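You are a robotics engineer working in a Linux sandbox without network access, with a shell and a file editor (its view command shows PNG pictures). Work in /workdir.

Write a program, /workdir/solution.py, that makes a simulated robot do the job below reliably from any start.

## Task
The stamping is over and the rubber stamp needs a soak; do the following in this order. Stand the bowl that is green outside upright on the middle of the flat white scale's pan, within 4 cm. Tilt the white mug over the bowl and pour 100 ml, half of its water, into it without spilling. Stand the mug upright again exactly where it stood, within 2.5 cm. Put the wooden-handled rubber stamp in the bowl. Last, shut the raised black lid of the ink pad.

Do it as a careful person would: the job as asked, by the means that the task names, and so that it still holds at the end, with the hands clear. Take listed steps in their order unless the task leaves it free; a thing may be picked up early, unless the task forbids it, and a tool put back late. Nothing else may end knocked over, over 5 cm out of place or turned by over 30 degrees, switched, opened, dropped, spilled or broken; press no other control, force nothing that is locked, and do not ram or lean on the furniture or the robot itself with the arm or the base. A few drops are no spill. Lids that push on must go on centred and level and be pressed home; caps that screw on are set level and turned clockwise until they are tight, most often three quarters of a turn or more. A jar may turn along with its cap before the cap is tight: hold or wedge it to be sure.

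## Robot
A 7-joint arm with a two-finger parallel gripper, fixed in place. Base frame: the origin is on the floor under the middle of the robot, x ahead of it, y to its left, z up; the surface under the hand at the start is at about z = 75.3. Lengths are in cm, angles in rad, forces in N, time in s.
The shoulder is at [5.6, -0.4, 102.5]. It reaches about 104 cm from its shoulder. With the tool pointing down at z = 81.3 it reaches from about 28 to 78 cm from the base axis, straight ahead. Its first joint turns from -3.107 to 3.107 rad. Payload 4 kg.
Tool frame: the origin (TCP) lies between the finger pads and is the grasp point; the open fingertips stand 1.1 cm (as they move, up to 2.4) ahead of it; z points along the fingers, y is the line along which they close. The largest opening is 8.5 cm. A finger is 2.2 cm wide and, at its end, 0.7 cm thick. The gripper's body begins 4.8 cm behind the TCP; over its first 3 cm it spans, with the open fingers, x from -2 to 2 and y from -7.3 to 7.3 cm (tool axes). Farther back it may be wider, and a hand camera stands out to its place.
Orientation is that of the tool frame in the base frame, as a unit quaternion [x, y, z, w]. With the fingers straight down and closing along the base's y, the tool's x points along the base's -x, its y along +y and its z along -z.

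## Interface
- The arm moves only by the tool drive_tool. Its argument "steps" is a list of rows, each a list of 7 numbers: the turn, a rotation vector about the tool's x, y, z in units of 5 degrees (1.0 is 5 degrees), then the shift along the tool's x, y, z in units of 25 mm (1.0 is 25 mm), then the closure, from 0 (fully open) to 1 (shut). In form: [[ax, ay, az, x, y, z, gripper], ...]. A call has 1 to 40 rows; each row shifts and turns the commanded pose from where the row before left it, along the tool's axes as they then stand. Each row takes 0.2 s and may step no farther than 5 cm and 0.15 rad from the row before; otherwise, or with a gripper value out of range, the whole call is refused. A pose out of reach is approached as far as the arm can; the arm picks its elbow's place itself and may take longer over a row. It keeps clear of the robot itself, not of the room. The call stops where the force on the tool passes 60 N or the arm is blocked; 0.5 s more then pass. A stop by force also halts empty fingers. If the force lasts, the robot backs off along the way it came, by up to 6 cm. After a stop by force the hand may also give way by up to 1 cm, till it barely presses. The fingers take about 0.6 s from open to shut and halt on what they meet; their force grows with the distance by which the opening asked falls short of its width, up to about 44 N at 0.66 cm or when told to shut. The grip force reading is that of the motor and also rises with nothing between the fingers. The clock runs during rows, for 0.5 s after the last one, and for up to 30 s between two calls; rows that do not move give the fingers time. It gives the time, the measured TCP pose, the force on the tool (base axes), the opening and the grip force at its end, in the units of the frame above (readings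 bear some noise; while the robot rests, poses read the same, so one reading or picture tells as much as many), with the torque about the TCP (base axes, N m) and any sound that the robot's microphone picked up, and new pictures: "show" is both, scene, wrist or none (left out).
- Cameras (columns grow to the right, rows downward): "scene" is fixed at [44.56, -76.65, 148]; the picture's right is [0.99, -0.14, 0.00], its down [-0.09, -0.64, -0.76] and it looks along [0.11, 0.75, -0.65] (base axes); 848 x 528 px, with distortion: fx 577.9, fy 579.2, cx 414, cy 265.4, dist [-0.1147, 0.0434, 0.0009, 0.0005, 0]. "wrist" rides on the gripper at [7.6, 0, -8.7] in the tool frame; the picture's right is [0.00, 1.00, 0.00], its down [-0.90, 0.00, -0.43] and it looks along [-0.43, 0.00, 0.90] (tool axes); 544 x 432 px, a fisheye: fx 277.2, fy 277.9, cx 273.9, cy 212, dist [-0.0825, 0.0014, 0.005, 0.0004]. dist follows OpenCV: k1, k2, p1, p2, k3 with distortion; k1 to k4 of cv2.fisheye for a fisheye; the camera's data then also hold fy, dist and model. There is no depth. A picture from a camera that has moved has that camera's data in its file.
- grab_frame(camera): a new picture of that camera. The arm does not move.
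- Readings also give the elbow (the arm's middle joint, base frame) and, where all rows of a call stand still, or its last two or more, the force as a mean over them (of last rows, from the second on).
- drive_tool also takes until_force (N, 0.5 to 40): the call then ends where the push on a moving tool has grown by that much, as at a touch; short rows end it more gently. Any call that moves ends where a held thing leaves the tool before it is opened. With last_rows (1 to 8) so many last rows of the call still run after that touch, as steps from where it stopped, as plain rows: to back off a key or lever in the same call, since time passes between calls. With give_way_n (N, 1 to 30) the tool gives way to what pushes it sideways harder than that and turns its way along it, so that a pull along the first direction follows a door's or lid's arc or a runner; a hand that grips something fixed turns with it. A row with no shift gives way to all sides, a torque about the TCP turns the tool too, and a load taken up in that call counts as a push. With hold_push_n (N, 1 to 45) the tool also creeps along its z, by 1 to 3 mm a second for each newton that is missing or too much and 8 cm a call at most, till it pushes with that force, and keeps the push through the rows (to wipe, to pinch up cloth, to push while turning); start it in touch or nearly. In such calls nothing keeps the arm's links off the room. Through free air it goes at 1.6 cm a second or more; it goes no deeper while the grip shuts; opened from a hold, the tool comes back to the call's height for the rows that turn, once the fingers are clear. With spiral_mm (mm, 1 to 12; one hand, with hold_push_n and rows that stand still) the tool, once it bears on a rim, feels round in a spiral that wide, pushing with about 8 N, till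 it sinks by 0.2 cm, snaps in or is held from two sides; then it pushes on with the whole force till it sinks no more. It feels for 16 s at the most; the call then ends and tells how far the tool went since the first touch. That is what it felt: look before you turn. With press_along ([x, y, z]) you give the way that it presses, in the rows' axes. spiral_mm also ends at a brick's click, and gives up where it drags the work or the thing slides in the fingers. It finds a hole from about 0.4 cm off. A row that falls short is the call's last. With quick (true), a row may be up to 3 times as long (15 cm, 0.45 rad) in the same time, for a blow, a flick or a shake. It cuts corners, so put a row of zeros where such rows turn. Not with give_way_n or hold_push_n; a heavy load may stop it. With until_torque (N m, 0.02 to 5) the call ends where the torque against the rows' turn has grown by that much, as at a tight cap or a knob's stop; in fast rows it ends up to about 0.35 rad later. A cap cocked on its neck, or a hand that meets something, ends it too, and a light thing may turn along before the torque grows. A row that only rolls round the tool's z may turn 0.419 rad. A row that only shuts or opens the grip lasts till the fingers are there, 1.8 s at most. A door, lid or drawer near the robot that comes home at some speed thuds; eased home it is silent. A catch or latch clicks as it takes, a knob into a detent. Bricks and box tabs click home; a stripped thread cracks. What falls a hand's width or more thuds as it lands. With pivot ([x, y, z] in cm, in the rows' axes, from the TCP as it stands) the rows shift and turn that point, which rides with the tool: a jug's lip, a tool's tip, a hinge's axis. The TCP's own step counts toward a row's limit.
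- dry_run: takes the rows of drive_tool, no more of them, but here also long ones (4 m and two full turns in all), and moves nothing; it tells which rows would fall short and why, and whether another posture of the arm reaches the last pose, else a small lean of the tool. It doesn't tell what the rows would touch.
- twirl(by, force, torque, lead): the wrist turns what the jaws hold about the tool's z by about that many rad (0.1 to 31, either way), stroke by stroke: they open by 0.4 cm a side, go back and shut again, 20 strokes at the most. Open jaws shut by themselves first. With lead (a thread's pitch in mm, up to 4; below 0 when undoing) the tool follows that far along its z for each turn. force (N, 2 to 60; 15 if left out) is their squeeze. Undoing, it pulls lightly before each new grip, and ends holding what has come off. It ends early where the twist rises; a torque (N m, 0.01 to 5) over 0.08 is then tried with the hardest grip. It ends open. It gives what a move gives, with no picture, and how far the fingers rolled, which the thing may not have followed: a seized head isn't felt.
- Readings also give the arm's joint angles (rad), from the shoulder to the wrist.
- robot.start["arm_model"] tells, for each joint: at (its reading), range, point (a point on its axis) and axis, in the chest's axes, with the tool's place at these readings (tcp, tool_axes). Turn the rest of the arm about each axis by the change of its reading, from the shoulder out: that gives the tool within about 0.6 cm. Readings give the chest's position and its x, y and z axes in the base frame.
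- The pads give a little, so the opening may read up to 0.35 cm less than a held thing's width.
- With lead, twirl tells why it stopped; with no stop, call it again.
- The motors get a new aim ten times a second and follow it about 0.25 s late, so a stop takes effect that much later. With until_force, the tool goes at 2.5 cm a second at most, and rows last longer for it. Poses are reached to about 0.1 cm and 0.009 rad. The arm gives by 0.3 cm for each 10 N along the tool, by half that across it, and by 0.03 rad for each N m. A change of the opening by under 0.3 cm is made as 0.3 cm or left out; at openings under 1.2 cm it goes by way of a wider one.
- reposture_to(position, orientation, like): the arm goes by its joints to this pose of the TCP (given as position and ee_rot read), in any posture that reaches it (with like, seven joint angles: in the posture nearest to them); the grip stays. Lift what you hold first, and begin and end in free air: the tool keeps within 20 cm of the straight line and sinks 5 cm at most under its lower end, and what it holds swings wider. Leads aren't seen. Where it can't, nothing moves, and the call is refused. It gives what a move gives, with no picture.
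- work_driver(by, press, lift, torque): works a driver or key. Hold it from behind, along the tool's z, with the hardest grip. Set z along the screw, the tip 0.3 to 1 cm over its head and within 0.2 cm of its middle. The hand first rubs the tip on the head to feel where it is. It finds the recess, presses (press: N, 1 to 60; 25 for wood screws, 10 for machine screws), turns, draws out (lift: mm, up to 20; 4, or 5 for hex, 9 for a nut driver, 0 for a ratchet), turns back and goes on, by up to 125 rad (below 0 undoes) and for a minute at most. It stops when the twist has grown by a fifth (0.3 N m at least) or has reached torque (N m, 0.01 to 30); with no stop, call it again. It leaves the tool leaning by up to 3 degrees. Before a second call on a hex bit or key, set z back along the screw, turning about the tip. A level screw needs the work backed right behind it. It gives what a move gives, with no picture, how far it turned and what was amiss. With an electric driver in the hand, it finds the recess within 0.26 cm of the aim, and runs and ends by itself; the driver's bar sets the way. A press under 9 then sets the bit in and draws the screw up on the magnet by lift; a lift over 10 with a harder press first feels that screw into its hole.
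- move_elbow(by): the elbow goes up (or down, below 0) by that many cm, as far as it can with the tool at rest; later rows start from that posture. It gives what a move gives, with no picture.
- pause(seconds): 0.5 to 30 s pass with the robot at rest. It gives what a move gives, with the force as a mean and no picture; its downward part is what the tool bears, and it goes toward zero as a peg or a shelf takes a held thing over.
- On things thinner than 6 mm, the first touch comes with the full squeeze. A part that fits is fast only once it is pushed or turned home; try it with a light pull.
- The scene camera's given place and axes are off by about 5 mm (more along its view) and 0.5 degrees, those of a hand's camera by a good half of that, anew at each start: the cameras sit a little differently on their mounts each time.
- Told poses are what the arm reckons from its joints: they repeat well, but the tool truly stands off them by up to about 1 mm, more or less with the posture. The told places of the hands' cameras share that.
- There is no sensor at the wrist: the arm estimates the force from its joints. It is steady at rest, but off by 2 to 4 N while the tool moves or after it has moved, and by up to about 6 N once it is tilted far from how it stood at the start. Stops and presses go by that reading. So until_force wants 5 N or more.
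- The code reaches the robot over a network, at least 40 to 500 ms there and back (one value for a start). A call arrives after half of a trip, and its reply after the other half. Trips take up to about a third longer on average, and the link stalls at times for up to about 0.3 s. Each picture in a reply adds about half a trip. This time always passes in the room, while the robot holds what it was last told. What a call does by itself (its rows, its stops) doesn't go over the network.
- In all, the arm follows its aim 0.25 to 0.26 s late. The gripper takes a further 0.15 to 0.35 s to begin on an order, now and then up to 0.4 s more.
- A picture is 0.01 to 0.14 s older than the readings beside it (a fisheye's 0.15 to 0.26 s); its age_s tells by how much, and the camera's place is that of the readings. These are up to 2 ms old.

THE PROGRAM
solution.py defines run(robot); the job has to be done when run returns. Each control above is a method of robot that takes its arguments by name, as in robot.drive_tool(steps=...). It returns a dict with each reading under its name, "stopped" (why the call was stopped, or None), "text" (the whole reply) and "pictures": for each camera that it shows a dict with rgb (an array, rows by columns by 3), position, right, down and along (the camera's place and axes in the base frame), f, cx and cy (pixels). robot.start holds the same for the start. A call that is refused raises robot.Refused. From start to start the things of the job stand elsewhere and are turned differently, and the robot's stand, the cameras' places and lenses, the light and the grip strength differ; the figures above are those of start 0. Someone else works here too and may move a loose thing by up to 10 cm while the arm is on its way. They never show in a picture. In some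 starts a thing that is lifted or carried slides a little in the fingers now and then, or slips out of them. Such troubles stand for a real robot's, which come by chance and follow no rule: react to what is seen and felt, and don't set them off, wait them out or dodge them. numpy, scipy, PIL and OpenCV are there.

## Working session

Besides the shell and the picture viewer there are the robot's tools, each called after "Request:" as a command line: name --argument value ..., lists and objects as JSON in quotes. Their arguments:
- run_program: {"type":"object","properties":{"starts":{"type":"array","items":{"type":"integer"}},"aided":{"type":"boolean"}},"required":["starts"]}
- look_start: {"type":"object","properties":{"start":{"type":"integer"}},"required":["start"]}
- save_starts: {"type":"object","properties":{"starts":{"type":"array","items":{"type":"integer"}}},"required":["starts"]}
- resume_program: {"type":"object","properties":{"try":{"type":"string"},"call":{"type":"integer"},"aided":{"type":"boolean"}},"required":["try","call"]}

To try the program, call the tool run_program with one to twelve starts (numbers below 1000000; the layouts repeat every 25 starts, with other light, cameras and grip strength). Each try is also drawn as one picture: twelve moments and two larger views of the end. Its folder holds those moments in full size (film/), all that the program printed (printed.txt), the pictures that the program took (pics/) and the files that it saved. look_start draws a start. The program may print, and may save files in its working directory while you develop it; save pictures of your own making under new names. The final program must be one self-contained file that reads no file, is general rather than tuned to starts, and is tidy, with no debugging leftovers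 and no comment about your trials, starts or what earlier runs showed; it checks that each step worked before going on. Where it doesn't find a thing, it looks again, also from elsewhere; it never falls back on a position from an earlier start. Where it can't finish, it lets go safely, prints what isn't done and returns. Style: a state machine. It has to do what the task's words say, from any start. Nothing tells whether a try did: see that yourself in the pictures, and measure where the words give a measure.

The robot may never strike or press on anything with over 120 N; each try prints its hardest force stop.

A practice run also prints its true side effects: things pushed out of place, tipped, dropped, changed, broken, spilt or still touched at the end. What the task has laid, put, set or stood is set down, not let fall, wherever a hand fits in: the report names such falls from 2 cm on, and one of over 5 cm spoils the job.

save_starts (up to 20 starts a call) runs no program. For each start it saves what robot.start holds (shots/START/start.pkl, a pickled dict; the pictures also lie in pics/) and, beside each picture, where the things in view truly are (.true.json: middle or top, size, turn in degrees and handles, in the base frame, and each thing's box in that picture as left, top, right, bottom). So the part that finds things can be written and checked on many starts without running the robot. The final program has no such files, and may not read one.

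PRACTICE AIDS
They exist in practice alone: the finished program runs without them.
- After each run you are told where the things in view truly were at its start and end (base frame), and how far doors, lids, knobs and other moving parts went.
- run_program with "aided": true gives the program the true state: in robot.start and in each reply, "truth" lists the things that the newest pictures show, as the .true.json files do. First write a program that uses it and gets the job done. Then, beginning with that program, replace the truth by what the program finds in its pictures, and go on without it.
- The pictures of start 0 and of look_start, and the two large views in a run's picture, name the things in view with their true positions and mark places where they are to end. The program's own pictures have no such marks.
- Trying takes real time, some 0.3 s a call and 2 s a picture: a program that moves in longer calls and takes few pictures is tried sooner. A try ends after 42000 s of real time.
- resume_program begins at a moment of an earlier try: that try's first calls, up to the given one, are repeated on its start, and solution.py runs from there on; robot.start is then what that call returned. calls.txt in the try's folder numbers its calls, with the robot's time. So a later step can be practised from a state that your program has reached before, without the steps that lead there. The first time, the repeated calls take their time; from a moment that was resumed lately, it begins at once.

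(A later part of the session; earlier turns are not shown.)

```bash
cd /workdir && cat src/1_geometry.py src/3_arm.py
```

```text
"""Soak the rubber stamp.

A state machine stands the bowl on the scale, pours 100 ml into it by the scale's
display, stands the mug back, puts the stamp in the bowl and shuts the ink pad.
Lengths are in cm and angles in rad; poses are 4 x 4 matrices in the base frame.
"""
import cv2
import numpy as np
from numpy import radians as rad
from scipy.spatial.transform import Rotation

UP = np.array([0.0, 0.0, 1.0])
TABLE = 75.0
PAN = TABLE + 1.8
CLUTTER_TOP = TABLE + 4.6

# A thing's frame lies in the middle of its foot. The mug's x points to its handle,
# the pad's y to its hinge. The scale's lies on its pan, with y away from the display.
BOWL_RADIUS, BOWL_HEIGHT, BOWL_FLOOR = 6.2, 5.0, 1.15
MUG_RADIUS, MUG_HEIGHT = 3.9, 9.5
KNOB_RADIUS, KNOB_HEIGHT = 1.55, 6.2
HINGE = np.array([0.0, 3.7, 1.2])
DISPLAY, BUTTON = np.array([0.0, -10.4, 0.0]), np.array([5.5, -10.4, 0.0])

WIDEST = 8.53
CAMERA_AT = np.array([7.6, 0.0, -8.7])
CAMERA_DIP = np.arctan2(0.43, 0.9)
CAMERA_AXIS = np.array([-np.sin(CAMERA_DIP), 0.0, np.cos(CAMERA_DIP)])
CAMERA_PLANE = np.array([[0.0, 1.0, 0.0], np.cross(CAMERA_AXIS, [0, 1, 0])])
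UPPER_ARM, FOREARM, WRIST_TO_TCP = 42.1, 31.4, 30.95


class Trouble(Exception):
    """A step has not worked."""


# ---------------------------------------------------------------- geometry

def norm(vectors):
    return np.linalg.norm(vectors, axis=-1)


def unit(vectors):
    return vectors / norm(vectors)[..., None]


def wrap(angle):
    return (angle + np.pi) % (2 * np.pi) - np.pi


def heading(azimuth):
    return np.stack([np.cos(azimuth), np.sin(azimuth), np.zeros_like(azimuth)], -1)


def azimuth_of(vectors):
    return np.arctan2(vectors[..., 1], vectors[..., 0])


def turned(vector):
    return Rotation.from_rotvec(vector).as_matrix()


def turn_between(a, b):
    """The rotation vector from pose a to pose b, in a's axes."""
    return Rotation.from_matrix(a[:3, :3].T @ b[:3, :3]).as_rotvec()


def pose(axes, position):
    result = np.eye(4)
    result[:3, :3], result[:3, 3] = axes, position
    return result


def standing(position, yaw=0.0):
    return pose(turned(UP * yaw), position)


def shifted(poses, by):
    result = np.array(poses)
    result[..., :3, 3] += by
    return result


def placed(poses, points):
    """Points, or balls with their radius last, from a pose's frame into the base frame."""
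    moved = points[:, :3] @ np.swapaxes(poses[..., :3, :3], -1, -2) + poses[..., None, :3, 3]
    rest = np.broadcast_to(points[:, 3:], moved.shape[:-1] + (points.shape[1] - 3,))
    return np.concatenate([moved, rest], -1)


def apart(a, b):
    """How far two poses lie apart along the table."""
    return norm(a[:2, 3] - b[:2, 3])


def aim(azimuth, pitch):
    """Tool axes with the fingers pitched below a heading and the camera on top."""
    ahead, c, s = heading(azimuth), np.cos(pitch)[..., None], np.sin(pitch)[..., None]
    z, x = ahead * c - UP * s, ahead * s + UP * c
    return np.stack([x, np.cross(z, x), z], -1)


def ring(radius, height, count):
    return heading(np.arange(count) * 2 * np.pi / count) * radius + UP * height


def balls(points, radius):
    points = np.asarray(points, float)
    return np.c_[points, np.full(len(points), radius)]


BULK = {
    'bowl': np.r_[balls(ring(5.0, 3.8, 14), 1.4), balls(ring(2.2, 1.6, 6), 1.6)],
    'mug': np.r_[balls(np.concatenate([ring(2.6, z, 9) for z in (1.4, 3.6, 5.8, 8.1)]), 1.45),
                 balls([[5.2, 0, 7.4], [6.7, 0, 6.6], [6.8, 0, 4.6], [5.6, 0, 3.0]], 1.0)],
    'stamp': balls([[0, 0, KNOB_HEIGHT], [0, 0, 3.6], [-1.8, 0, 1.5], [1.8, 0, 1.5]], 1.7),
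    'pad': np.r_[balls([[x, 4.6, 7.3] for x in np.linspace(-4.6, 4.6, 7)], 1.2),
                 balls([[-2.3, 0, -1.2], [2.3, 0, -1.2]], 3.8)],
    'flask': balls([[0, 0, 18.5]], 3.8),
}


def hand_bulk(opening):
    """Balls round the hand, in the tool frame; the fingertips come first."""
    half = opening / 2
    out = np.sqrt(5.75 ** 2 - (half - 0.56) ** 2) - 4.4
    finger = np.array([
        [-0.5, half + 0.4, out + 0.5, 0.7], [0.5, half + 0.4, out + 0.5, 0.7],
        [-0.5, half + 0.6, out - 0.8, 0.8], [0.5, half + 0.6, out - 0.8, 0.8],
        [0.0, half + 1.0, out - 2.2, 1.35], [0.0, half + 1.7, out - 3.8, 1.5],
        [0.6, half + 2.2, out - 3.3, 1.1], [0.0, 3.0 + half / 2, out - 5.8, 1.6],
        [0.0, 5.2, 1.8 * out - 8.7, 1.5],
        [0.5, 1.0 + 0.7 * half, out - 4.6, 1.5], [0.6, 1.1 + 0.3 * half, -6.0, 1.7]])
    body = np.array([
        [0.5, 0, -6.2, 1.7], [0, 0, -8.6, 3.9], [0, 0, -13, 4.3], [0, 0, -18, 4.8], [0, 0, -24, 5.0],
        [0, 0, -31, 5.5], [8.3, 0, -9.4, 2.4], [5.0, 0, -11, 2.5], [5.3, -2.3, -17, 3.0],
        [5.3, 2.3, -17, 3.0], [-4.4, 0, -10.5, 2.5]])
    fingers = np.stack([finger, finger * [1, -1, 1, 1]], 1).reshape(-1, 4)
    return np.r_[fingers, body]


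def clearance(poses, bulk, obstacles):
    """Least gap, for each pose, to obstacles: balls that reach down to the table."""
    moving = placed(poses, bulk)[..., None, :]
    gap = moving[..., :3] - obstacles[:, :3]
    gap[..., 2] = np.maximum(gap[..., 2], 0)
    return (norm(gap) - moving[..., 3] - obstacles[:, 3]).min((-1, -2), initial=50.0)


def headroom(poses, bulk):
    """Height of the lowest point, for each pose."""
    moving = placed(poses, bulk)
    return (moving[..., 2] - moving[..., 3]).min(-1)


def sight_gap(eye, points, blockers):
    """By how much the lines from an eye to some points miss the blocking balls."""
    blockers = blockers[norm(blockers[:, :3] - eye) > blockers[:, 3] + 1.5]
    rays, to_ball = points - eye, blockers[:, :3] - eye
    share = np.clip(rays @ to_ball.T / (rays ** 2).sum(1)[:, None], 0, 1)
    return (norm(share[..., None] * rays[:, None] - to_ball) - blockers[:, 3]).min(1)


# ---------------------------------------------------------------- the arm

UNREACHABLE = 100.0


def eased(length, turn, speed, rate):
    """Shares of a way, one for each row, that start and end gently."""
    count = max(2, int(np.ceil(1.5 * max(length / speed, turn / rate) / 0.2)))
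    share = np.arange(1, count + 1) / count
    return share * share * (3 - 2 * share)


def line(a, b, shares):
    turn = turn_between(a, b)
    return np.array([pose(a[:3, :3] @ turned(turn * s), a[:3, 3] * (1 - s) + b[:3, 3] * s)
                     for s in shares])


class Arm:
    """Moves the tool through poses and knows which poses suit the arm."""

    def __init__(self, robot):
        self.robot = robot
        self.reading = robot.start
        self.opening = WIDEST
        joints = np.array(robot.start['arm_model']['point'])
        self.shoulder = robot.start['chest position'] + np.r_[joints[0, :2], joints[1, 2]]

    @property
    def tool(self):
        return pose(Rotation.from_quat(self.reading['ee_rot']).as_matrix(), self.reading['position'])

    @property
    def width(self):
        return float(np.clip(self.reading['grip_width'], 0, WIDEST))

    def bearing(self, point):
        return azimuth_of(point - self.shoulder)

    def bulk(self):
        """Balls round the hand and the links, in the base frame."""
        hand = placed(self.tool, hand_bulk(self.width))
        joints = [self.shoulder - 28 * UP, self.shoulder, np.array(self.reading['elbow']), hand[-6, :3]]
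        links = [np.linspace(a, b, 9) for a, b in zip(joints, joints[1:])]
        return np.r_[hand, balls(np.concatenate(links), 6.0)]

    def posture(self, poses):
        """Reach of the wrist, forearm's pitch and tool axes in the forearm's, with the elbow up."""
        wrist = poses[..., :3, 3] - WRIST_TO_TCP * poses[..., :3, 2] - self.shoulder
        reach = norm(wrist)
        inner = (reach ** 2 + FOREARM ** 2 - UPPER_ARM ** 2) / (2 * reach * FOREARM)
        pitch = np.arccos(np.clip(inner, -1, 1)) - np.arcsin(wrist[..., 2] / reach)
        return reach, pitch, np.swapaxes(aim(azimuth_of(wrist), pitch), -1, -2) @ poses[..., :3, :3]

    def strain(self, poses):
        """How awkward each pose is: near the end of the reach or of a joint, or singular."""
        reach, _, axes = self.posture(poses)
        bend = np.arccos(np.clip(axes[..., 2, 2], -1, 1))
        roll = np.arctan2(axes[..., 1, 0] - axes[..., 0, 1], axes[..., 0, 0] + axes[..., 1, 1])
        steady = np.hypot(np.maximum(-axes[..., 0, 2], 0), axes[..., 1, 2])
        excess = [(35 - reach) / 4, (reach - 66) / 3, (0.35 - steady) / 0.2, (bend - 1.6) / 0.15,
                  abs(roll) / 1.5, (abs(roll) - 1.6) / 0.2]
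        return sum(np.maximum(e, 0) ** 2 for e in excess) + UNREACHABLE * ((reach < 27.5) | (reach > 71))

    def swing(self, a, b, shares):
        """Poses from a to b that go round the base rather than straight."""
        start, end = self.bearing(a[:3, 3]), self.bearing(b[:3, 3])
        flat = line(np.linalg.inv(standing(self.shoulder, start)) @ a,
                    np.linalg.inv(standing(self.shoulder, end)) @ b, shares)
        return np.array([standing(self.shoulder, start + wrap(end - start) * s) for s in shares]) @ flat

    def rows(self, poses):
        closure = float(np.clip(1 - self.opening / WIDEST, 0, 1))
        rows = []
        for a, b in zip([self.tool, *poses], poses):
            shift = a[:3, :3].T @ (b[:3, 3] - a[:3, 3])
            rows.append([*(turn_between(a, b) / rad(5)).tolist(), *(shift / 2.5).tolist(), closure])
        return rows

    def reaches(self, poses):
        """Whether the arm can go through these poses from where it is."""
        way = []
        for a, b in zip([self.tool, *poses], poses):
            count = 1 + int(max(norm(b[:3, 3] - a[:3, 3]) / 15, norm(turn_between(a, b)) / 0.6))
            way.extend(self.swing(a, b, np.arange(1, count + 1) / count))
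        try:
            return 'row' not in str(self.robot.dry_run(steps=self.rows(way)).get('would fall short'))
        except self.robot.Refused:
            return False

    def follow(self, poses, **options):
        """Drive through the poses, a row each. False where the call was stopped."""
        for first in range(0, len(poses), 40):
            part = poses[first:first + 40]
            self.reading = self.robot.drive_tool(steps=self.rows(part), **options)
            if self.reading['stopped']:
                return False
            if norm(self.tool[:3, 3] - part[-1][:3, 3]) > 1.0 or norm(turn_between(self.tool, part[-1])) > 0.06:
                raise Trouble('the arm fell short of its aim')
        return True

    def move(self, goal, speed=18.0, rate=0.6, round_base=False, **options):
        start = self.tool
        length, turn = norm(goal[:3, 3] - start[:3, 3]), norm(turn_between(start, goal))
        if round_base:
            swept = abs(wrap(self.bearing(goal[:3, 3]) - self.bearing(start[:3, 3])))
            length, turn = length * (1 + swept ** 2 / 8), turn + swept / 2
        shares = eased(length, turn, speed, rate)
        return self.follow((self.swing if round_base else line)(start, goal, shares), **options)

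    def feel(self, goal, force, step=0.2):
        """Creep to the goal. True where the tool met something on the way."""
        start = self.tool
        count = max(1, int(np.ceil(norm(goal[:3, 3] - start[:3, 3]) / step)))
        return not self.follow(line(start, goal, np.arange(1, count + 1) / count), until_force=force)

    def grip(self, opening):
        self.opening = opening
        self.follow([self.tool] * 6)

    def wait(self, seconds):
        self.reading = self.robot.pause(seconds=seconds)

    def reposture(self, goal):
        """Go to a pose by the joints, ending with the elbow up and the wrist untwisted."""
        like = [float(self.bearing(goal[:3, 3])), 0.2, 0.0, 1.6, 0.0, 1.0, 0.0]
        self.reading = self.robot.reposture_to(
            position=goal[:3, 3].tolist(), like=like,
            orientation=Rotation.from_matrix(goal[:3, :3]).as_quat().tolist())


# ---------------------------------------------------------------- ways to take hold, look and pour

def camera_over(target, distance, azimuth, dip):
    """The tool pose from which the hand's camera looks at the target."""
    axes = aim(azimuth, dip - CAMERA_DIP)
    return pose(axes, target - axes @ (CAMERA_AXIS * distance + CAMERA_AT))


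def wall_pinch(azimuth, lean, slope, radius, height):
    """A pinch of a round wall, leaning along it, in the frame of the vessel."""
    out = heading(azimuth)
    y = np.sign(lean) * (out * np.cos(slope) - UP * np.sin(slope))
    z = -(out * np.sin(slope) + UP * np.cos(slope)) * np.cos(lean) + np.cross(UP, out) * np.sin(lean)
    return pose(np.c_[np.cross(y, z), y, z], out * radius + UP * height)


def bowl_grasps():
    return [(wall_pinch(rad(azimuth), rad(lean), rad(18), 6.1, 5.1), ((abs(lean) - 28) / 15) ** 2)
            for azimuth in range(0, 360, 10) for lean in (-40, -30, -20, -10, 10, 20, 30, 40)]


def mug_grasps():
    """Grips round the body, from behind and above, with the handle ahead of the fingers or under the palm."""
    return [(pose(aim(rad(azimuth), rad(pitch)), UP * 7.2 - 0.3 * heading(rad(azimuth))),
             ((pitch - 48) / 20) ** 2 + np.sin(rad(azimuth)) ** 4 * 3)
            for azimuth in (*range(-50, 51, 10), *range(140, 221, 10)) for pitch in (40, 46, 54, 62)]


def stamp_grasps():
    return [(pose(aim(rad(azimuth), rad(pitch)), UP * (KNOB_HEIGHT + 0.1)), ((pitch - 60) / 25) ** 2)
            for azimuth in range(0, 360, 10) for pitch in (50, 60, 70, 80, 89)]


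def fallen_stamp_grasps():
    """Pinches of the knob from above, across a stamp that lies on its side."""
    knob = placed(LYING, UP[None] * KNOB_HEIGHT)[0]
    return [(np.linalg.inv(LYING) @ pose(aim(rad(azimuth), rad(pitch)), knob + 1.1 * UP), ((pitch - 89) / 25) ** 2)
            for azimuth in range(0, 360, 15) if abs(np.sin(rad(azimuth))) > 0.6 for pitch in (53, 65, 77, 89)]


def spouts(grip):
    """The tool's pose as seen from places on the mug's rim that are clear of fingers and handle, with their costs."""
    sides = rad([-62, -52, -40, 40, 52, 62])
    lips = azimuth_of(grip[:3, 2]) + sides
    frames = np.array([standing(heading(lip) * MUG_RADIUS + UP * MUG_HEIGHT, lip) for lip in lips])
    return np.linalg.inv(frames) @ grip, (sides / rad(45)) ** 4 / 2 + UNREACHABLE * (abs(wrap(lips)) < rad(55))


def pouring(bowl, azimuth, tilt):
    """The pose of the lip of a mug that is tilted close over the bowl."""
    past_middle = 1.6
    over_rim = 0.9 + min(MUG_HEIGHT * np.cos(tilt), (BOWL_RADIUS + past_middle) / max(np.tan(tilt), 1e-3))
    return pose(turned(UP * azimuth) @ turned([0, tilt, 0]),
                bowl[:3, 3] + heading(azimuth) * past_middle + UP * (BOWL_HEIGHT + over_rim))


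def behind_lid(pad, axes, angle):
    """The tool pose that has the shut fingertips behind the lid where it stands at this angle."""
    along, back = np.array([0, -np.cos(angle), np.sin(angle)]), np.array([0, np.sin(angle), np.cos(angle)])
    tip = placed(pad, np.array([HINGE + 5.8 * along + 1.2 * back]))[0]
    return pose(axes, tip - 2.0 * axes[:, 2])
```

```bash
cd /workdir && cat src/4_job.py
```

```text
# ---------------------------------------------------------------- the job

AMOUNT, SHORTFALL = 100.0, 6.0
FIRST_TILT, FIRST_AMOUNT, ML_PER_RAD = rad(58), 58.0, 6.0 / rad(1)
OPENINGS = {'bowl': 4.3, 'mug': WIDEST, 'stamp': 6.2}
RELEASES = {**OPENINGS, 'stamp': 4.5}
HELD_WIDTHS = {'bowl': (0.5, 2.2), 'mug': (7.3, 8.1), 'stamp': (2.2, 3.6)}
TURNS = rad(np.arange(0, 360, 15))
TRUST = 0.08


def way_out(tool):
    """The upward direction in the plane of the finger pads."""
    return unit(UP - tool[:3, 1] * tool[2, 1])


def crowding(gaps):
    return (np.maximum(2.5 - gaps, 0) / 0.8) ** 2 + UNREACHABLE * (gaps < -0.3)


def turning(tools, start):
    """The cost of turning the tool from one pose to each of some others."""
    return 3 - np.einsum('nij,ij->n', tools[:, :3, :3], start[:3, :3])


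def ways_over(targets):
    """A function that gives, for a grasp, the ways on to these places, and their costs."""
    return lambda grasp: (shifted(targets @ grasp, UP * 6)[:, None], np.zeros(len(targets)))


class Job:
    """The states of the job, each of which returns the next, and the skills they share."""

    def __init__(self, robot):
        self.robot, self.arm = robot, Arm(robot)
        self.places = {}
        self.mount_error = np.zeros(3)
        self.held = self.grip = None
        self.mug_home = self.rim_bias = self.tare = self.tilt = None
        self.poured, self.lid = 0.0, 'raised'
        self.done, self.troubles = set(), 0

    # -- moving

    @property
    def carried(self):
        """The pose of the held thing."""
        return self.arm.tool @ np.linalg.inv(self.grip)

    def load(self):
        """Balls round the held thing, in the tool frame."""
        return placed(np.linalg.inv(self.grip), BULK[self.held]) if self.held else np.zeros((0, 4))

    def bulk(self):
        return np.r_[hand_bulk(max(self.arm.opening, self.arm.width)), self.load()]

    def obstacles(self, *but):
        return np.concatenate([np.zeros((0, 4))] + [placed(place, BULK[name]) for name, place in self.places.items()
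                                                    if name in BULK and name not in (self.held, *but)])

    def check_load(self):
        if self.held and self.arm.width < 0.1:
            name, self.held, thing = self.held, None, self.carried
            self.places[name] = grounded(name, standing(thing[:3, 3], azimuth_of(thing[:3, 0])), self.places)
            raise Trouble(f'the {name} has slipped out of the fingers')

    def move(self, goal, **options):
        if self.held:
            options = {'speed': 10.0, 'rate': 0.4, **options}
        arrived = self.arm.move(goal, **options)
        self.check_load()
        if not arrived:
            raise Trouble('the arm was stopped on its way')

    def travel(self, goal):
        """Go to the goal by the lowest way that keeps clear of everything."""
        start, bulk, obstacles = self.arm.tool, self.bulk(), self.obstacles()
        for level in min(start[2, 3], goal[2, 3]) + np.arange(30):
            a, b = (shifted(end, UP * max(level - end[2, 3], 0)) for end in (start, goal))
            way = self.arm.swing(a, b, np.linspace(0, 1, 24))
            if clearance(way, bulk, obstacles).min() > 2.0 and headroom(way, bulk).min() > CLUTTER_TOP + 1.5:
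                break
        for corner in (a, b, goal):
            if norm(corner[:3, 3] - self.arm.tool[:3, 3]) > 0.3 or norm(turn_between(corner, self.arm.tool)) > 0.02:
                self.move(corner, round_base=True)

    def choose(self, ways, costs):
        """The index of the cheapest of some ways, each a list of poses, that the arm can go.

        After troubles chance has a say, so that a step is not tried again in the very same way.
        """
        costs = costs + self.arm.strain(ways).max(-1)
        chance = np.random.default_rng(self.troubles).random(len(costs)) * min(self.troubles, 4) / 2
        for index in np.argsort(costs + chance)[:15]:
            if costs[index] < UNREACHABLE and self.arm.reaches(ways[index]):
                return index
        raise Trouble('no way is within reach')

    # -- looking

    def see(self, *cameras):
        blockers = np.r_[self.arm.bulk(), placed(self.arm.tool, self.load())]
        errors = {'wrist': self.arm.tool[:3, :3] @ self.mount_error, 'scene': 0.0}
        return [View(self.robot.grab_frame(camera=camera)['pictures'][camera], blockers, errors[camera])
                for camera in cameras]

    def look_at(self, target, distance, side=0.0, dip=rad(75)):
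        """Bring the hand's camera to a point, as nearly from the wanted side as the arm can."""
        azimuth = self.arm.bearing(target) + side
        changes = rad([(a, d) for a in range(-45, 46, 15) for d in range(-20, 41, 10)])
        tools = np.array([camera_over(target, distance, azimuth + a, dip + d) for a, d in changes])
        self.arm.opening = WIDEST
        costs = (changes ** 2).sum(1) * 10 + crowding(clearance(tools, self.bulk(), self.obstacles()) - 1.5)
        self.travel(tools[self.choose(tools[:, None], costs)])

    def update(self, views, *but):
        """Take up what has not been seen yet, and follow what has plainly been moved."""
        for name, model in MODELS.items():
            known = self.places.get(name)
            if name in (self.held, *but) or known is not None and weigh_up(model, views, known) > model.least:
                continue
            place = find(name, views, self.places, TRUST)
            if place is not None and (known is None or apart(place, known) > 4):
                self.places[name] = place

    def search(self, name):
        """Look over the table from one place after another till the thing shows."""
        middle = self.arm.bearing(self.middle())
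        for side, radius in ((0, 65), (0, 40), (-35, 70), (-35, 42), (35, 70), (35, 42), (70, 55), (-70, 55)):
            spot = self.arm.shoulder + heading(middle + rad(side)) * radius
            self.look_at(np.r_[spot[:2], TABLE], 42, dip=rad(80))
            self.update(self.see('wrist', 'scene'))
            if name in self.places:
                return
        raise Trouble(f'the {name} is not to be seen')

    def middle(self):
        """The middle of the job's things, as far as they are known."""
        known = [place[:3, 3] for name, place in self.places.items() if name != 'flask']
        return np.mean(known or [self.arm.tool[:3, 3]], 0)

    def inspect(self, name, side=0.0, dip=rad(75)):
        """Find where a thing stands now, from close by."""
        for aside in rad([0, 0, 35, -35]):
            if name not in self.places:
                self.search(name)
            before = self.places[name]
            self.look_at(MODELS[name].centre(before), MODELS[name].distance, side + aside, dip)
            views = self.see('wrist', 'scene')
            place = find(name, views[:1], self.places)
            if place is None:
                del self.places[name]
                self.update(views)
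                continue
            self.places[name] = place
            self.update(views, name)
            if apart(place, before) < 5:
                return place
        raise Trouble(f'the {name} cannot be made out')

    def confirm(self, name, view, slack):
        """See that a thing is still where it was, unless it is mostly hidden, and give its pose in this view."""
        before = self.places[name]
        place = find(name, [view], self.places, TRUST)
        if place is None and MODELS[name].score(view, before)[1] < 0.6:
            return before
        if place is None or apart(place, before) > slack:
            self.places[name] = before if place is None else place
            raise Trouble(f'the {name} has been moved')
        return place

    # -- handling

    def pick(self, name, grasps, onward):
        """Take a thing by the grasp that best suits its surroundings and the ways it may go on."""
        bulk, obstacles = hand_bulk(OPENINGS[name]), self.obstacles(name)
        ways, costs = [], []
        for grasp, cost in grasps:
            tool = self.places[name] @ grasp
            way = np.array([shifted(tool, way_out(tool) * 5), tool, shifted(tool, UP * 7)])
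            later, extra = onward(grasp)
            best = np.argmin(self.arm.strain(later).max(-1) + extra + turning(later[:, 0], tool))
            ways.append([*way, *later[best]])
            costs.append(cost + extra[best] + crowding(clearance(way[:2], bulk, obstacles).min()))
        best = self.choose(np.array(ways), np.array(costs))
        over, tool = ways[best][:2]
        self.arm.opening = OPENINGS[name]
        self.travel(shifted(over, UP * 2))
        self.move(over)
        before, view = self.places[name], self.see('wrist')[0]
        correction = (self.confirm(name, view, 1.3) - before)[:3, 3]
        if name == 'mug':
            correction += rim_shift(view, shifted(before, correction)) * [1, 1, 0]
        self.places[name], over, tool = shifted([before, over, tool], correction)
        try:
            self.close_on(name, over, tool)
        except Trouble:
            self.arm.grip(OPENINGS[name])
            self.move(over)
            raise
        self.held, self.grip = name, grasps[best][0]

    def close_on(self, name, over, tool):
        self.move(over)
        if self.arm.feel(tool, 8, step=0.5):
            raise Trouble(f'the fingers met something on their way to the {name}')
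        views = self.see('wrist', 'scene')
        self.confirm(name, views[0], 0.9)
        self.update(views, name)
        self.arm.grip(0.0)
        least, most = HELD_WIDTHS[name]
        if not least < self.arm.width < most:
            raise Trouble(f'the fingers have missed the {name}')

    def put(self, targets, support=None):
        """Set the held thing down at the handiest of some poses."""
        name, tools = self.held, targets @ self.grip
        gaps = clearance(tools, hand_bulk(RELEASES[name]), self.obstacles(support))
        best = self.choose(np.stack([shifted(tools, UP * 6), tools], 1), crowding(gaps) + turning(tools, self.arm.tool))
        tool = tools[best]
        self.travel(shifted(tool, UP * 6))
        if support:
            self.confirm(support, self.see('wrist')[0], 1.5)
        self.move(shifted(tool, UP * 3.5))
        for _ in range(2):
            met = self.arm.feel(shifted(tool, -UP * 1.5), 6)
            if not met or self.arm.tool[2, 3] < tool[2, 3] + 0.6:
                break
        self.let_go(targets[best])

    def let_go(self, place):
        name, self.held = self.held, None
        self.places[name] = place
        self.arm.grip(RELEASES[name])
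        self.move(shifted(self.arm.tool, way_out(self.arm.tool) * 6), speed=6.0)

    def recover(self):
        """After a trouble: put back what is held and get the hand clear."""
        self.arm.wait(1.0)
        self.check_load()
        if self.held:
            home, thing = self.places[self.held], self.carried
            level = standing(np.zeros(3), azimuth_of(thing[:3, 0]) - azimuth_of(home[:3, 0])) @ home @ self.grip
            self.move(pose(level[:3, :3], self.arm.tool[:3, 3] + UP * 2))
            self.put(home[None])
        self.move(shifted(self.arm.tool, UP * max(TABLE + 18 - self.arm.tool[2, 3], 0)))

    def set_aside(self):
        """The last resort: lower what is still held till something bears it, and let go."""
        if self.held:
            self.arm.feel(shifted(self.arm.tool, UP * (TABLE - 1 - self.carried[2, 3])), 6)
            self.let_go(self.carried)

    # -- states

    def survey(self):
        self.update([View(picture, self.arm.bulk()) for picture in self.robot.start['pictures'].values()])
        self.move(shifted(self.arm.tool, UP * max(TABLE + 38 - self.arm.tool[2, 3], 0)))
        azimuth = self.arm.bearing(self.middle())
        spot = self.arm.shoulder + heading(azimuth) * 60
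        self.arm.reposture(camera_over(np.r_[spot[:2], TABLE], 50, azimuth, rad(82)))
        glimpsed, self.places = self.places, {}
        self.update(self.see('wrist', 'scene'))
        self.places = {**glimpsed, **self.places}
        for name in ('scale', 'bowl', 'mug', 'stamp', 'pad'):
            if name not in self.places:
                self.search(name)
        return self.check_camera

    def check_camera(self):
        """Look down on a near thing from three sides: it seems to shift by the camera's error on its mount."""
        name = min(self.places.keys() & {'pad', 'mug', 'bowl'}, key=lambda one: norm(self.places[one][:2, 3]))
        spots, effects = [], []
        for side in rad([-75, 0, 75]):
            spots.extend(self.inspect(name, side, rad(90))[:2, 3])
            effects.extend(np.c_[np.eye(2), -self.arm.tool[:2, :3] @ CAMERA_PLANE.T])
        fit = np.linalg.lstsq(effects, spots, rcond=None)[0]
        if abs(effects @ fit - spots).max() > 0.3 or norm(fit[2:]) > 1.5:
            raise Trouble(f'the views of the {name} do not agree')
        self.mount_error += fit[2:] @ CAMERA_PLANE
        return self.check_bowl

    def check_bowl(self):
        self.done.discard('bowl')
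        self.inspect('scale')
        if apart(self.inspect('bowl'), self.places['scale']) > 2.2:
            return self.pick_bowl
        self.done.add('bowl')
        return self.check_mug

    def on_pan(self):
        return np.array([standing(self.places['scale'][:3, 3], turn) for turn in TURNS])

    def pick_bowl(self):
        targets = self.on_pan()
        self.pick('bowl', bowl_grasps(), ways_over(targets))
        return self.place_bowl

    def place_bowl(self):
        self.put(self.on_pan(), 'scale')
        return self.check_bowl

    def check_mug(self):
        self.done.discard('mug')
        if apart(self.places['bowl'], self.places['scale']) > 3.0:
            return self.check_bowl
        mug = self.inspect('mug')
        if 'water' not in self.done or apart(mug, self.mug_home) > 1.5:
            return self.pick_mug
        self.done.add('mug')
        return self.check_stamp

    def pours(self, grip):
        """Some poses of a pour, and its cost, for each place on the rim and each way that it may point."""
        lips = np.array([[pouring(self.places['bowl'], turn, rad(tilt)) for tilt in (0, 35, 70)] for turn in TURNS])
        tools, costs = spouts(grip)
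        return (lips @ tools[:, None, None]).reshape(-1, 3, 4, 4), np.repeat(costs, len(TURNS))

    def pick_mug(self):
        if 'water' in self.done:
            self.pick('mug', mug_grasps(), ways_over(self.mug_home[None]))
            return self.return_mug
        self.pick('mug', mug_grasps(), self.pours)
        self.rim_bias = rim_shift(self.see('wrist')[0], self.carried)
        if self.mug_home is None:
            self.mug_home = self.places['mug']
        if self.tilt is not None:
            self.tilt = min(self.tilt, FIRST_TILT + (self.poured - FIRST_AMOUNT) / ML_PER_RAD)
        return self.weigh

    def choose_pour(self):
        """The best pour, as a function that gives the tool's pose for a tilt."""
        ways, costs = self.pours(self.grip)
        gaps = clearance(ways, hand_bulk(self.arm.width), self.obstacles()).min(-1)
        best = self.choose(ways, costs + crowding(gaps + 1.0) + turning(ways[:, 0], self.arm.tool))
        spout, azimuth = spouts(self.grip)[0][best // len(TURNS)], TURNS[best % len(TURNS)]
        return lambda tilt: pouring(self.places['bowl'], azimuth, tilt) @ spout

    def reading_poses(self):
        """Poses near the pour, with their costs, from which the camera sees past the mug to the display."""
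        over_bowl = shifted(self.choose_pour()(0.0), UP * 1.5)
        steps = [(x, y, turn) for x in range(-16, 17, 2) for y in range(-16, 17, 2) for turn in (-25, 0, 25)]
        tools = np.array([pose(turned(UP * rad(turn)) @ over_bowl[:3, :3], over_bowl[:3, 3] + [x, y, 0])
                          for x, y, turn in steps])
        bulk, bowl = self.bulk(), placed(self.places['bowl'], BULK['bowl'])
        costs = norm(np.array(steps) / [8, 8, 40]) ** 2 + crowding(clearance(tools, bulk, self.obstacles()))
        corners = placed(self.places['scale'], DISPLAY + box([-2.5, 0, 2.5], [-1, 1], [0]))
        rim = placed(self.places['bowl'], ring(BOWL_RADIUS, BOWL_HEIGHT, 16))
        for index, tool in enumerate(tools):
            eye, hand = placed(tool, CAMERA_AT[None])[0], placed(tool, bulk)
            off_axis = np.arccos(unit(corners - eye) @ tool[:3, :3] @ CAMERA_AXIS).max()
            costs[index] += ((off_axis / 0.55) ** 4 + 8 * max(1.2 - sight_gap(eye, corners, np.r_[hand, bowl]).min(), 0)
                             + 10 * max((sight_gap(eye, rim, hand) < 0).mean() - 0.3, 0))
        return tools, costs

    def read_scale(self):
        """The grams on the display, once they have settled, and the view that shows them."""
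        tools, costs = self.reading_poses()
        for _ in range(4):
            best = self.choose(tools[:, None], costs)
            self.travel(tools[best])
            readings = []
            while len(readings) < 5 and None not in readings:
                self.arm.wait(1.5)
                view = self.see('wrist')[0]
                readings.append(read_display(view, MODELS['scale'].fit(view, self.places['scale'], 0.9)))
                if len(readings) > 1 and None not in readings and abs(readings[-1] - readings[-2]) <= 2:
                    return readings[-1], view
            costs += 5 * (norm(tools[:, :3, 3] - tools[best, :3, 3]) < 4)
        raise Trouble('the display cannot be read')

    def weigh(self):
        """See how much has been poured, and whether bowl and mug are fit for more."""
        grams, view = self.read_scale()
        if self.tilt is None:
            self.tare = grams
        self.poured = grams - self.tare
        slide = rim_shift(view, self.carried) - self.rim_bias
        self.grip = np.linalg.inv(shifted(self.carried, slide)) @ self.arm.tool
        if self.poured >= AMOUNT - SHORTFALL:
            self.done.add('water')
            return self.return_mug
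        if self.grip[2, 3] > MUG_HEIGHT - 1.3 or norm(self.grip[:2, 3]) > 1.4:
            print('The mug has slid in the fingers and is set down for a new grip.')
            return self.return_mug
        if MODELS['bowl'].score(view, self.places['bowl'])[1] > 0.6:
            self.confirm('bowl', view, 1.5)
        return self.pour

    def pour(self):
        """Tilt the mug as far as the missing water needs, slowly where it runs, and right it."""
        if self.tilt is None:
            brink, tilt = rad(38), FIRST_TILT
        else:
            brink, tilt = self.tilt - rad(6), self.tilt + min((AMOUNT - self.poured) / ML_PER_RAD, rad(9))
        if tilt > rad(90):
            raise Trouble('the mug gives no more water')
        tilted = self.choose_pour()
        upright = tilted(0.0)
        self.travel(shifted(upright, UP * 1.5))
        self.move(upright)
        self.tilt = tilt
        angles = np.r_[brink * eased(0, brink, 1, rad(20)), np.arange(brink, tilt, rad(0.6)), [tilt] * 5,
                       tilt * (1 - eased(0, tilt, 1, rad(30))), [0.0] * 5]
        poured = self.arm.follow([tilted(angle) for angle in angles])
        self.check_load()
        if not poured:
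            raise Trouble('the pour was stopped')
        return self.weigh

    def return_mug(self):
        self.put(self.mug_home[None])
        return self.check_mug

    def check_stamp(self):
        self.done.discard('stamp')
        stamp = self.inspect('stamp')
        if norm(MODELS['stamp'].centre(stamp)[:2] - self.places['bowl'][:2, 3]) > 4.5:
            return self.pick_stamp
        self.done.add('stamp')
        return self.check_lid

    def in_bowl(self):
        """Poses for the stamp in the bowl, upright or on its side as it was found."""
        rest = shifted(LYING, UP * 2.6) if is_lying(self.places['stamp']) else standing(UP * BOWL_FLOOR)
        return np.array([standing(self.places['bowl'][:3, 3], turn) @ rest for turn in TURNS])

    def pick_stamp(self):
        grasps = fallen_stamp_grasps() if is_lying(self.places['stamp']) else stamp_grasps()
        self.pick('stamp', grasps, ways_over(self.in_bowl()))
        return self.place_stamp

    def place_stamp(self):
        self.put(self.in_bowl(), 'bowl')
        return self.check_stamp

    def looks_shut(self):
        pad = self.places['pad']
        self.look_at(pad[:3, 3], 26, dip=rad(80))
        views = self.see('wrist')
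        return ink_in_view(views[0], pad) < 0.05 and find('pad', views, self.places) is None

    def check_lid(self):
        if self.lid == 'raised' or not self.looks_shut():
            self.lid = 'raised'
            self.inspect('pad')
        if self.lid != 'pressed':
            return self.shut_lid
        self.done.add('lid')
        return self.review

    def shut_lid(self):
        """Fold the lid down with the shut fingertips and press it home."""
        pad = self.places['pad']
        choices = [(turn, pitch) for turn in TURNS for pitch in rad([60, 70, 80, 89])]
        ways = np.array([[behind_lid(pad, aim(turn, pitch), rad(angle)) for angle in (122, 60, 0)]
                         for turn, pitch in choices])
        gaps = np.minimum(clearance(ways, hand_bulk(0.0), self.obstacles('pad')).min(-1),
                          clearance(ways[:, 0], hand_bulk(0.0), placed(pad, BULK['pad'])) + 1.5)
        axes = aim(*choices[self.choose(ways, crowding(gaps) + (ways[:, 0, 2, 2] + 1) * 10)])
        behind, shut = (behind_lid(pad, axes, rad(angle)) for angle in (122, 0))
        self.arm.opening = 0.0
        self.travel(shifted(behind, UP * 5))
        if self.arm.feel(behind, 6, step=0.5):
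            self.move(shifted(behind, UP * 5))
            raise Trouble('the fingertips met something behind the lid')
        if self.lid == 'raised':
            self.confirm('pad', self.see('wrist')[0], 2.0)
        self.lid = 'folded'
        self.arm.follow([behind_lid(pad, axes, rad(angle)) for angle in np.linspace(122, 8, 30)], until_force=30)
        if self.arm.feel(shifted(shut, -UP * 1.5), 10) and abs(self.arm.tool[2, 3] - shut[2, 3] - 0.5) < 0.8:
            self.lid = 'pressed'
        self.move(shifted(self.arm.tool, UP * 10))
        if self.lid != 'pressed':
            raise Trouble('the lid was not felt to come home')
        return self.check_lid

    def review(self):
        """With the hand clear, see that everything is still in its place."""
        self.look_at((self.places['bowl'][:3, 3] + self.places['mug'][:3, 3]) / 2, 40)
        self.update(self.see('wrist', 'scene'))
        if apart(self.places['bowl'], self.places['scale']) > 3.0 or apart(self.places['mug'], self.mug_home) > 2.0:
            return self.check_mug
        return None


STEPS = {'bowl': 'stand the bowl on the scale', 'water': 'pour 100 ml into the bowl',
         'mug': 'stand the mug back', 'stamp': 'put the stamp in the bowl', 'lid': 'shut the ink pad'}
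MOST_TROUBLES, MOST_STATES = 12, 70


def run(robot):
    job = Job(robot)

    def attempt(step):
        try:
            return step()
        except (Trouble, robot.Refused) as trouble:
            print(f'{step.__name__}: {trouble}')
            job.troubles += 1
            return job.recover

    state = checkpoint = job.survey
    for _ in range(MOST_STATES):
        if state is None or job.troubles >= MOST_TROUBLES:
            break
        if state.__name__.startswith('check_'):
            checkpoint = state
        state = (attempt(state) or checkpoint) if state == job.recover else attempt(state)
    if state is not None:
        attempt(job.recover)
        attempt(job.set_aside)
    undone = [text for step, text in STEPS.items() if step not in job.done]
    print('Not done: ' + '; '.join(undone) if undone else f'Done; the scale showed {job.poured:.0f} ml.')
```

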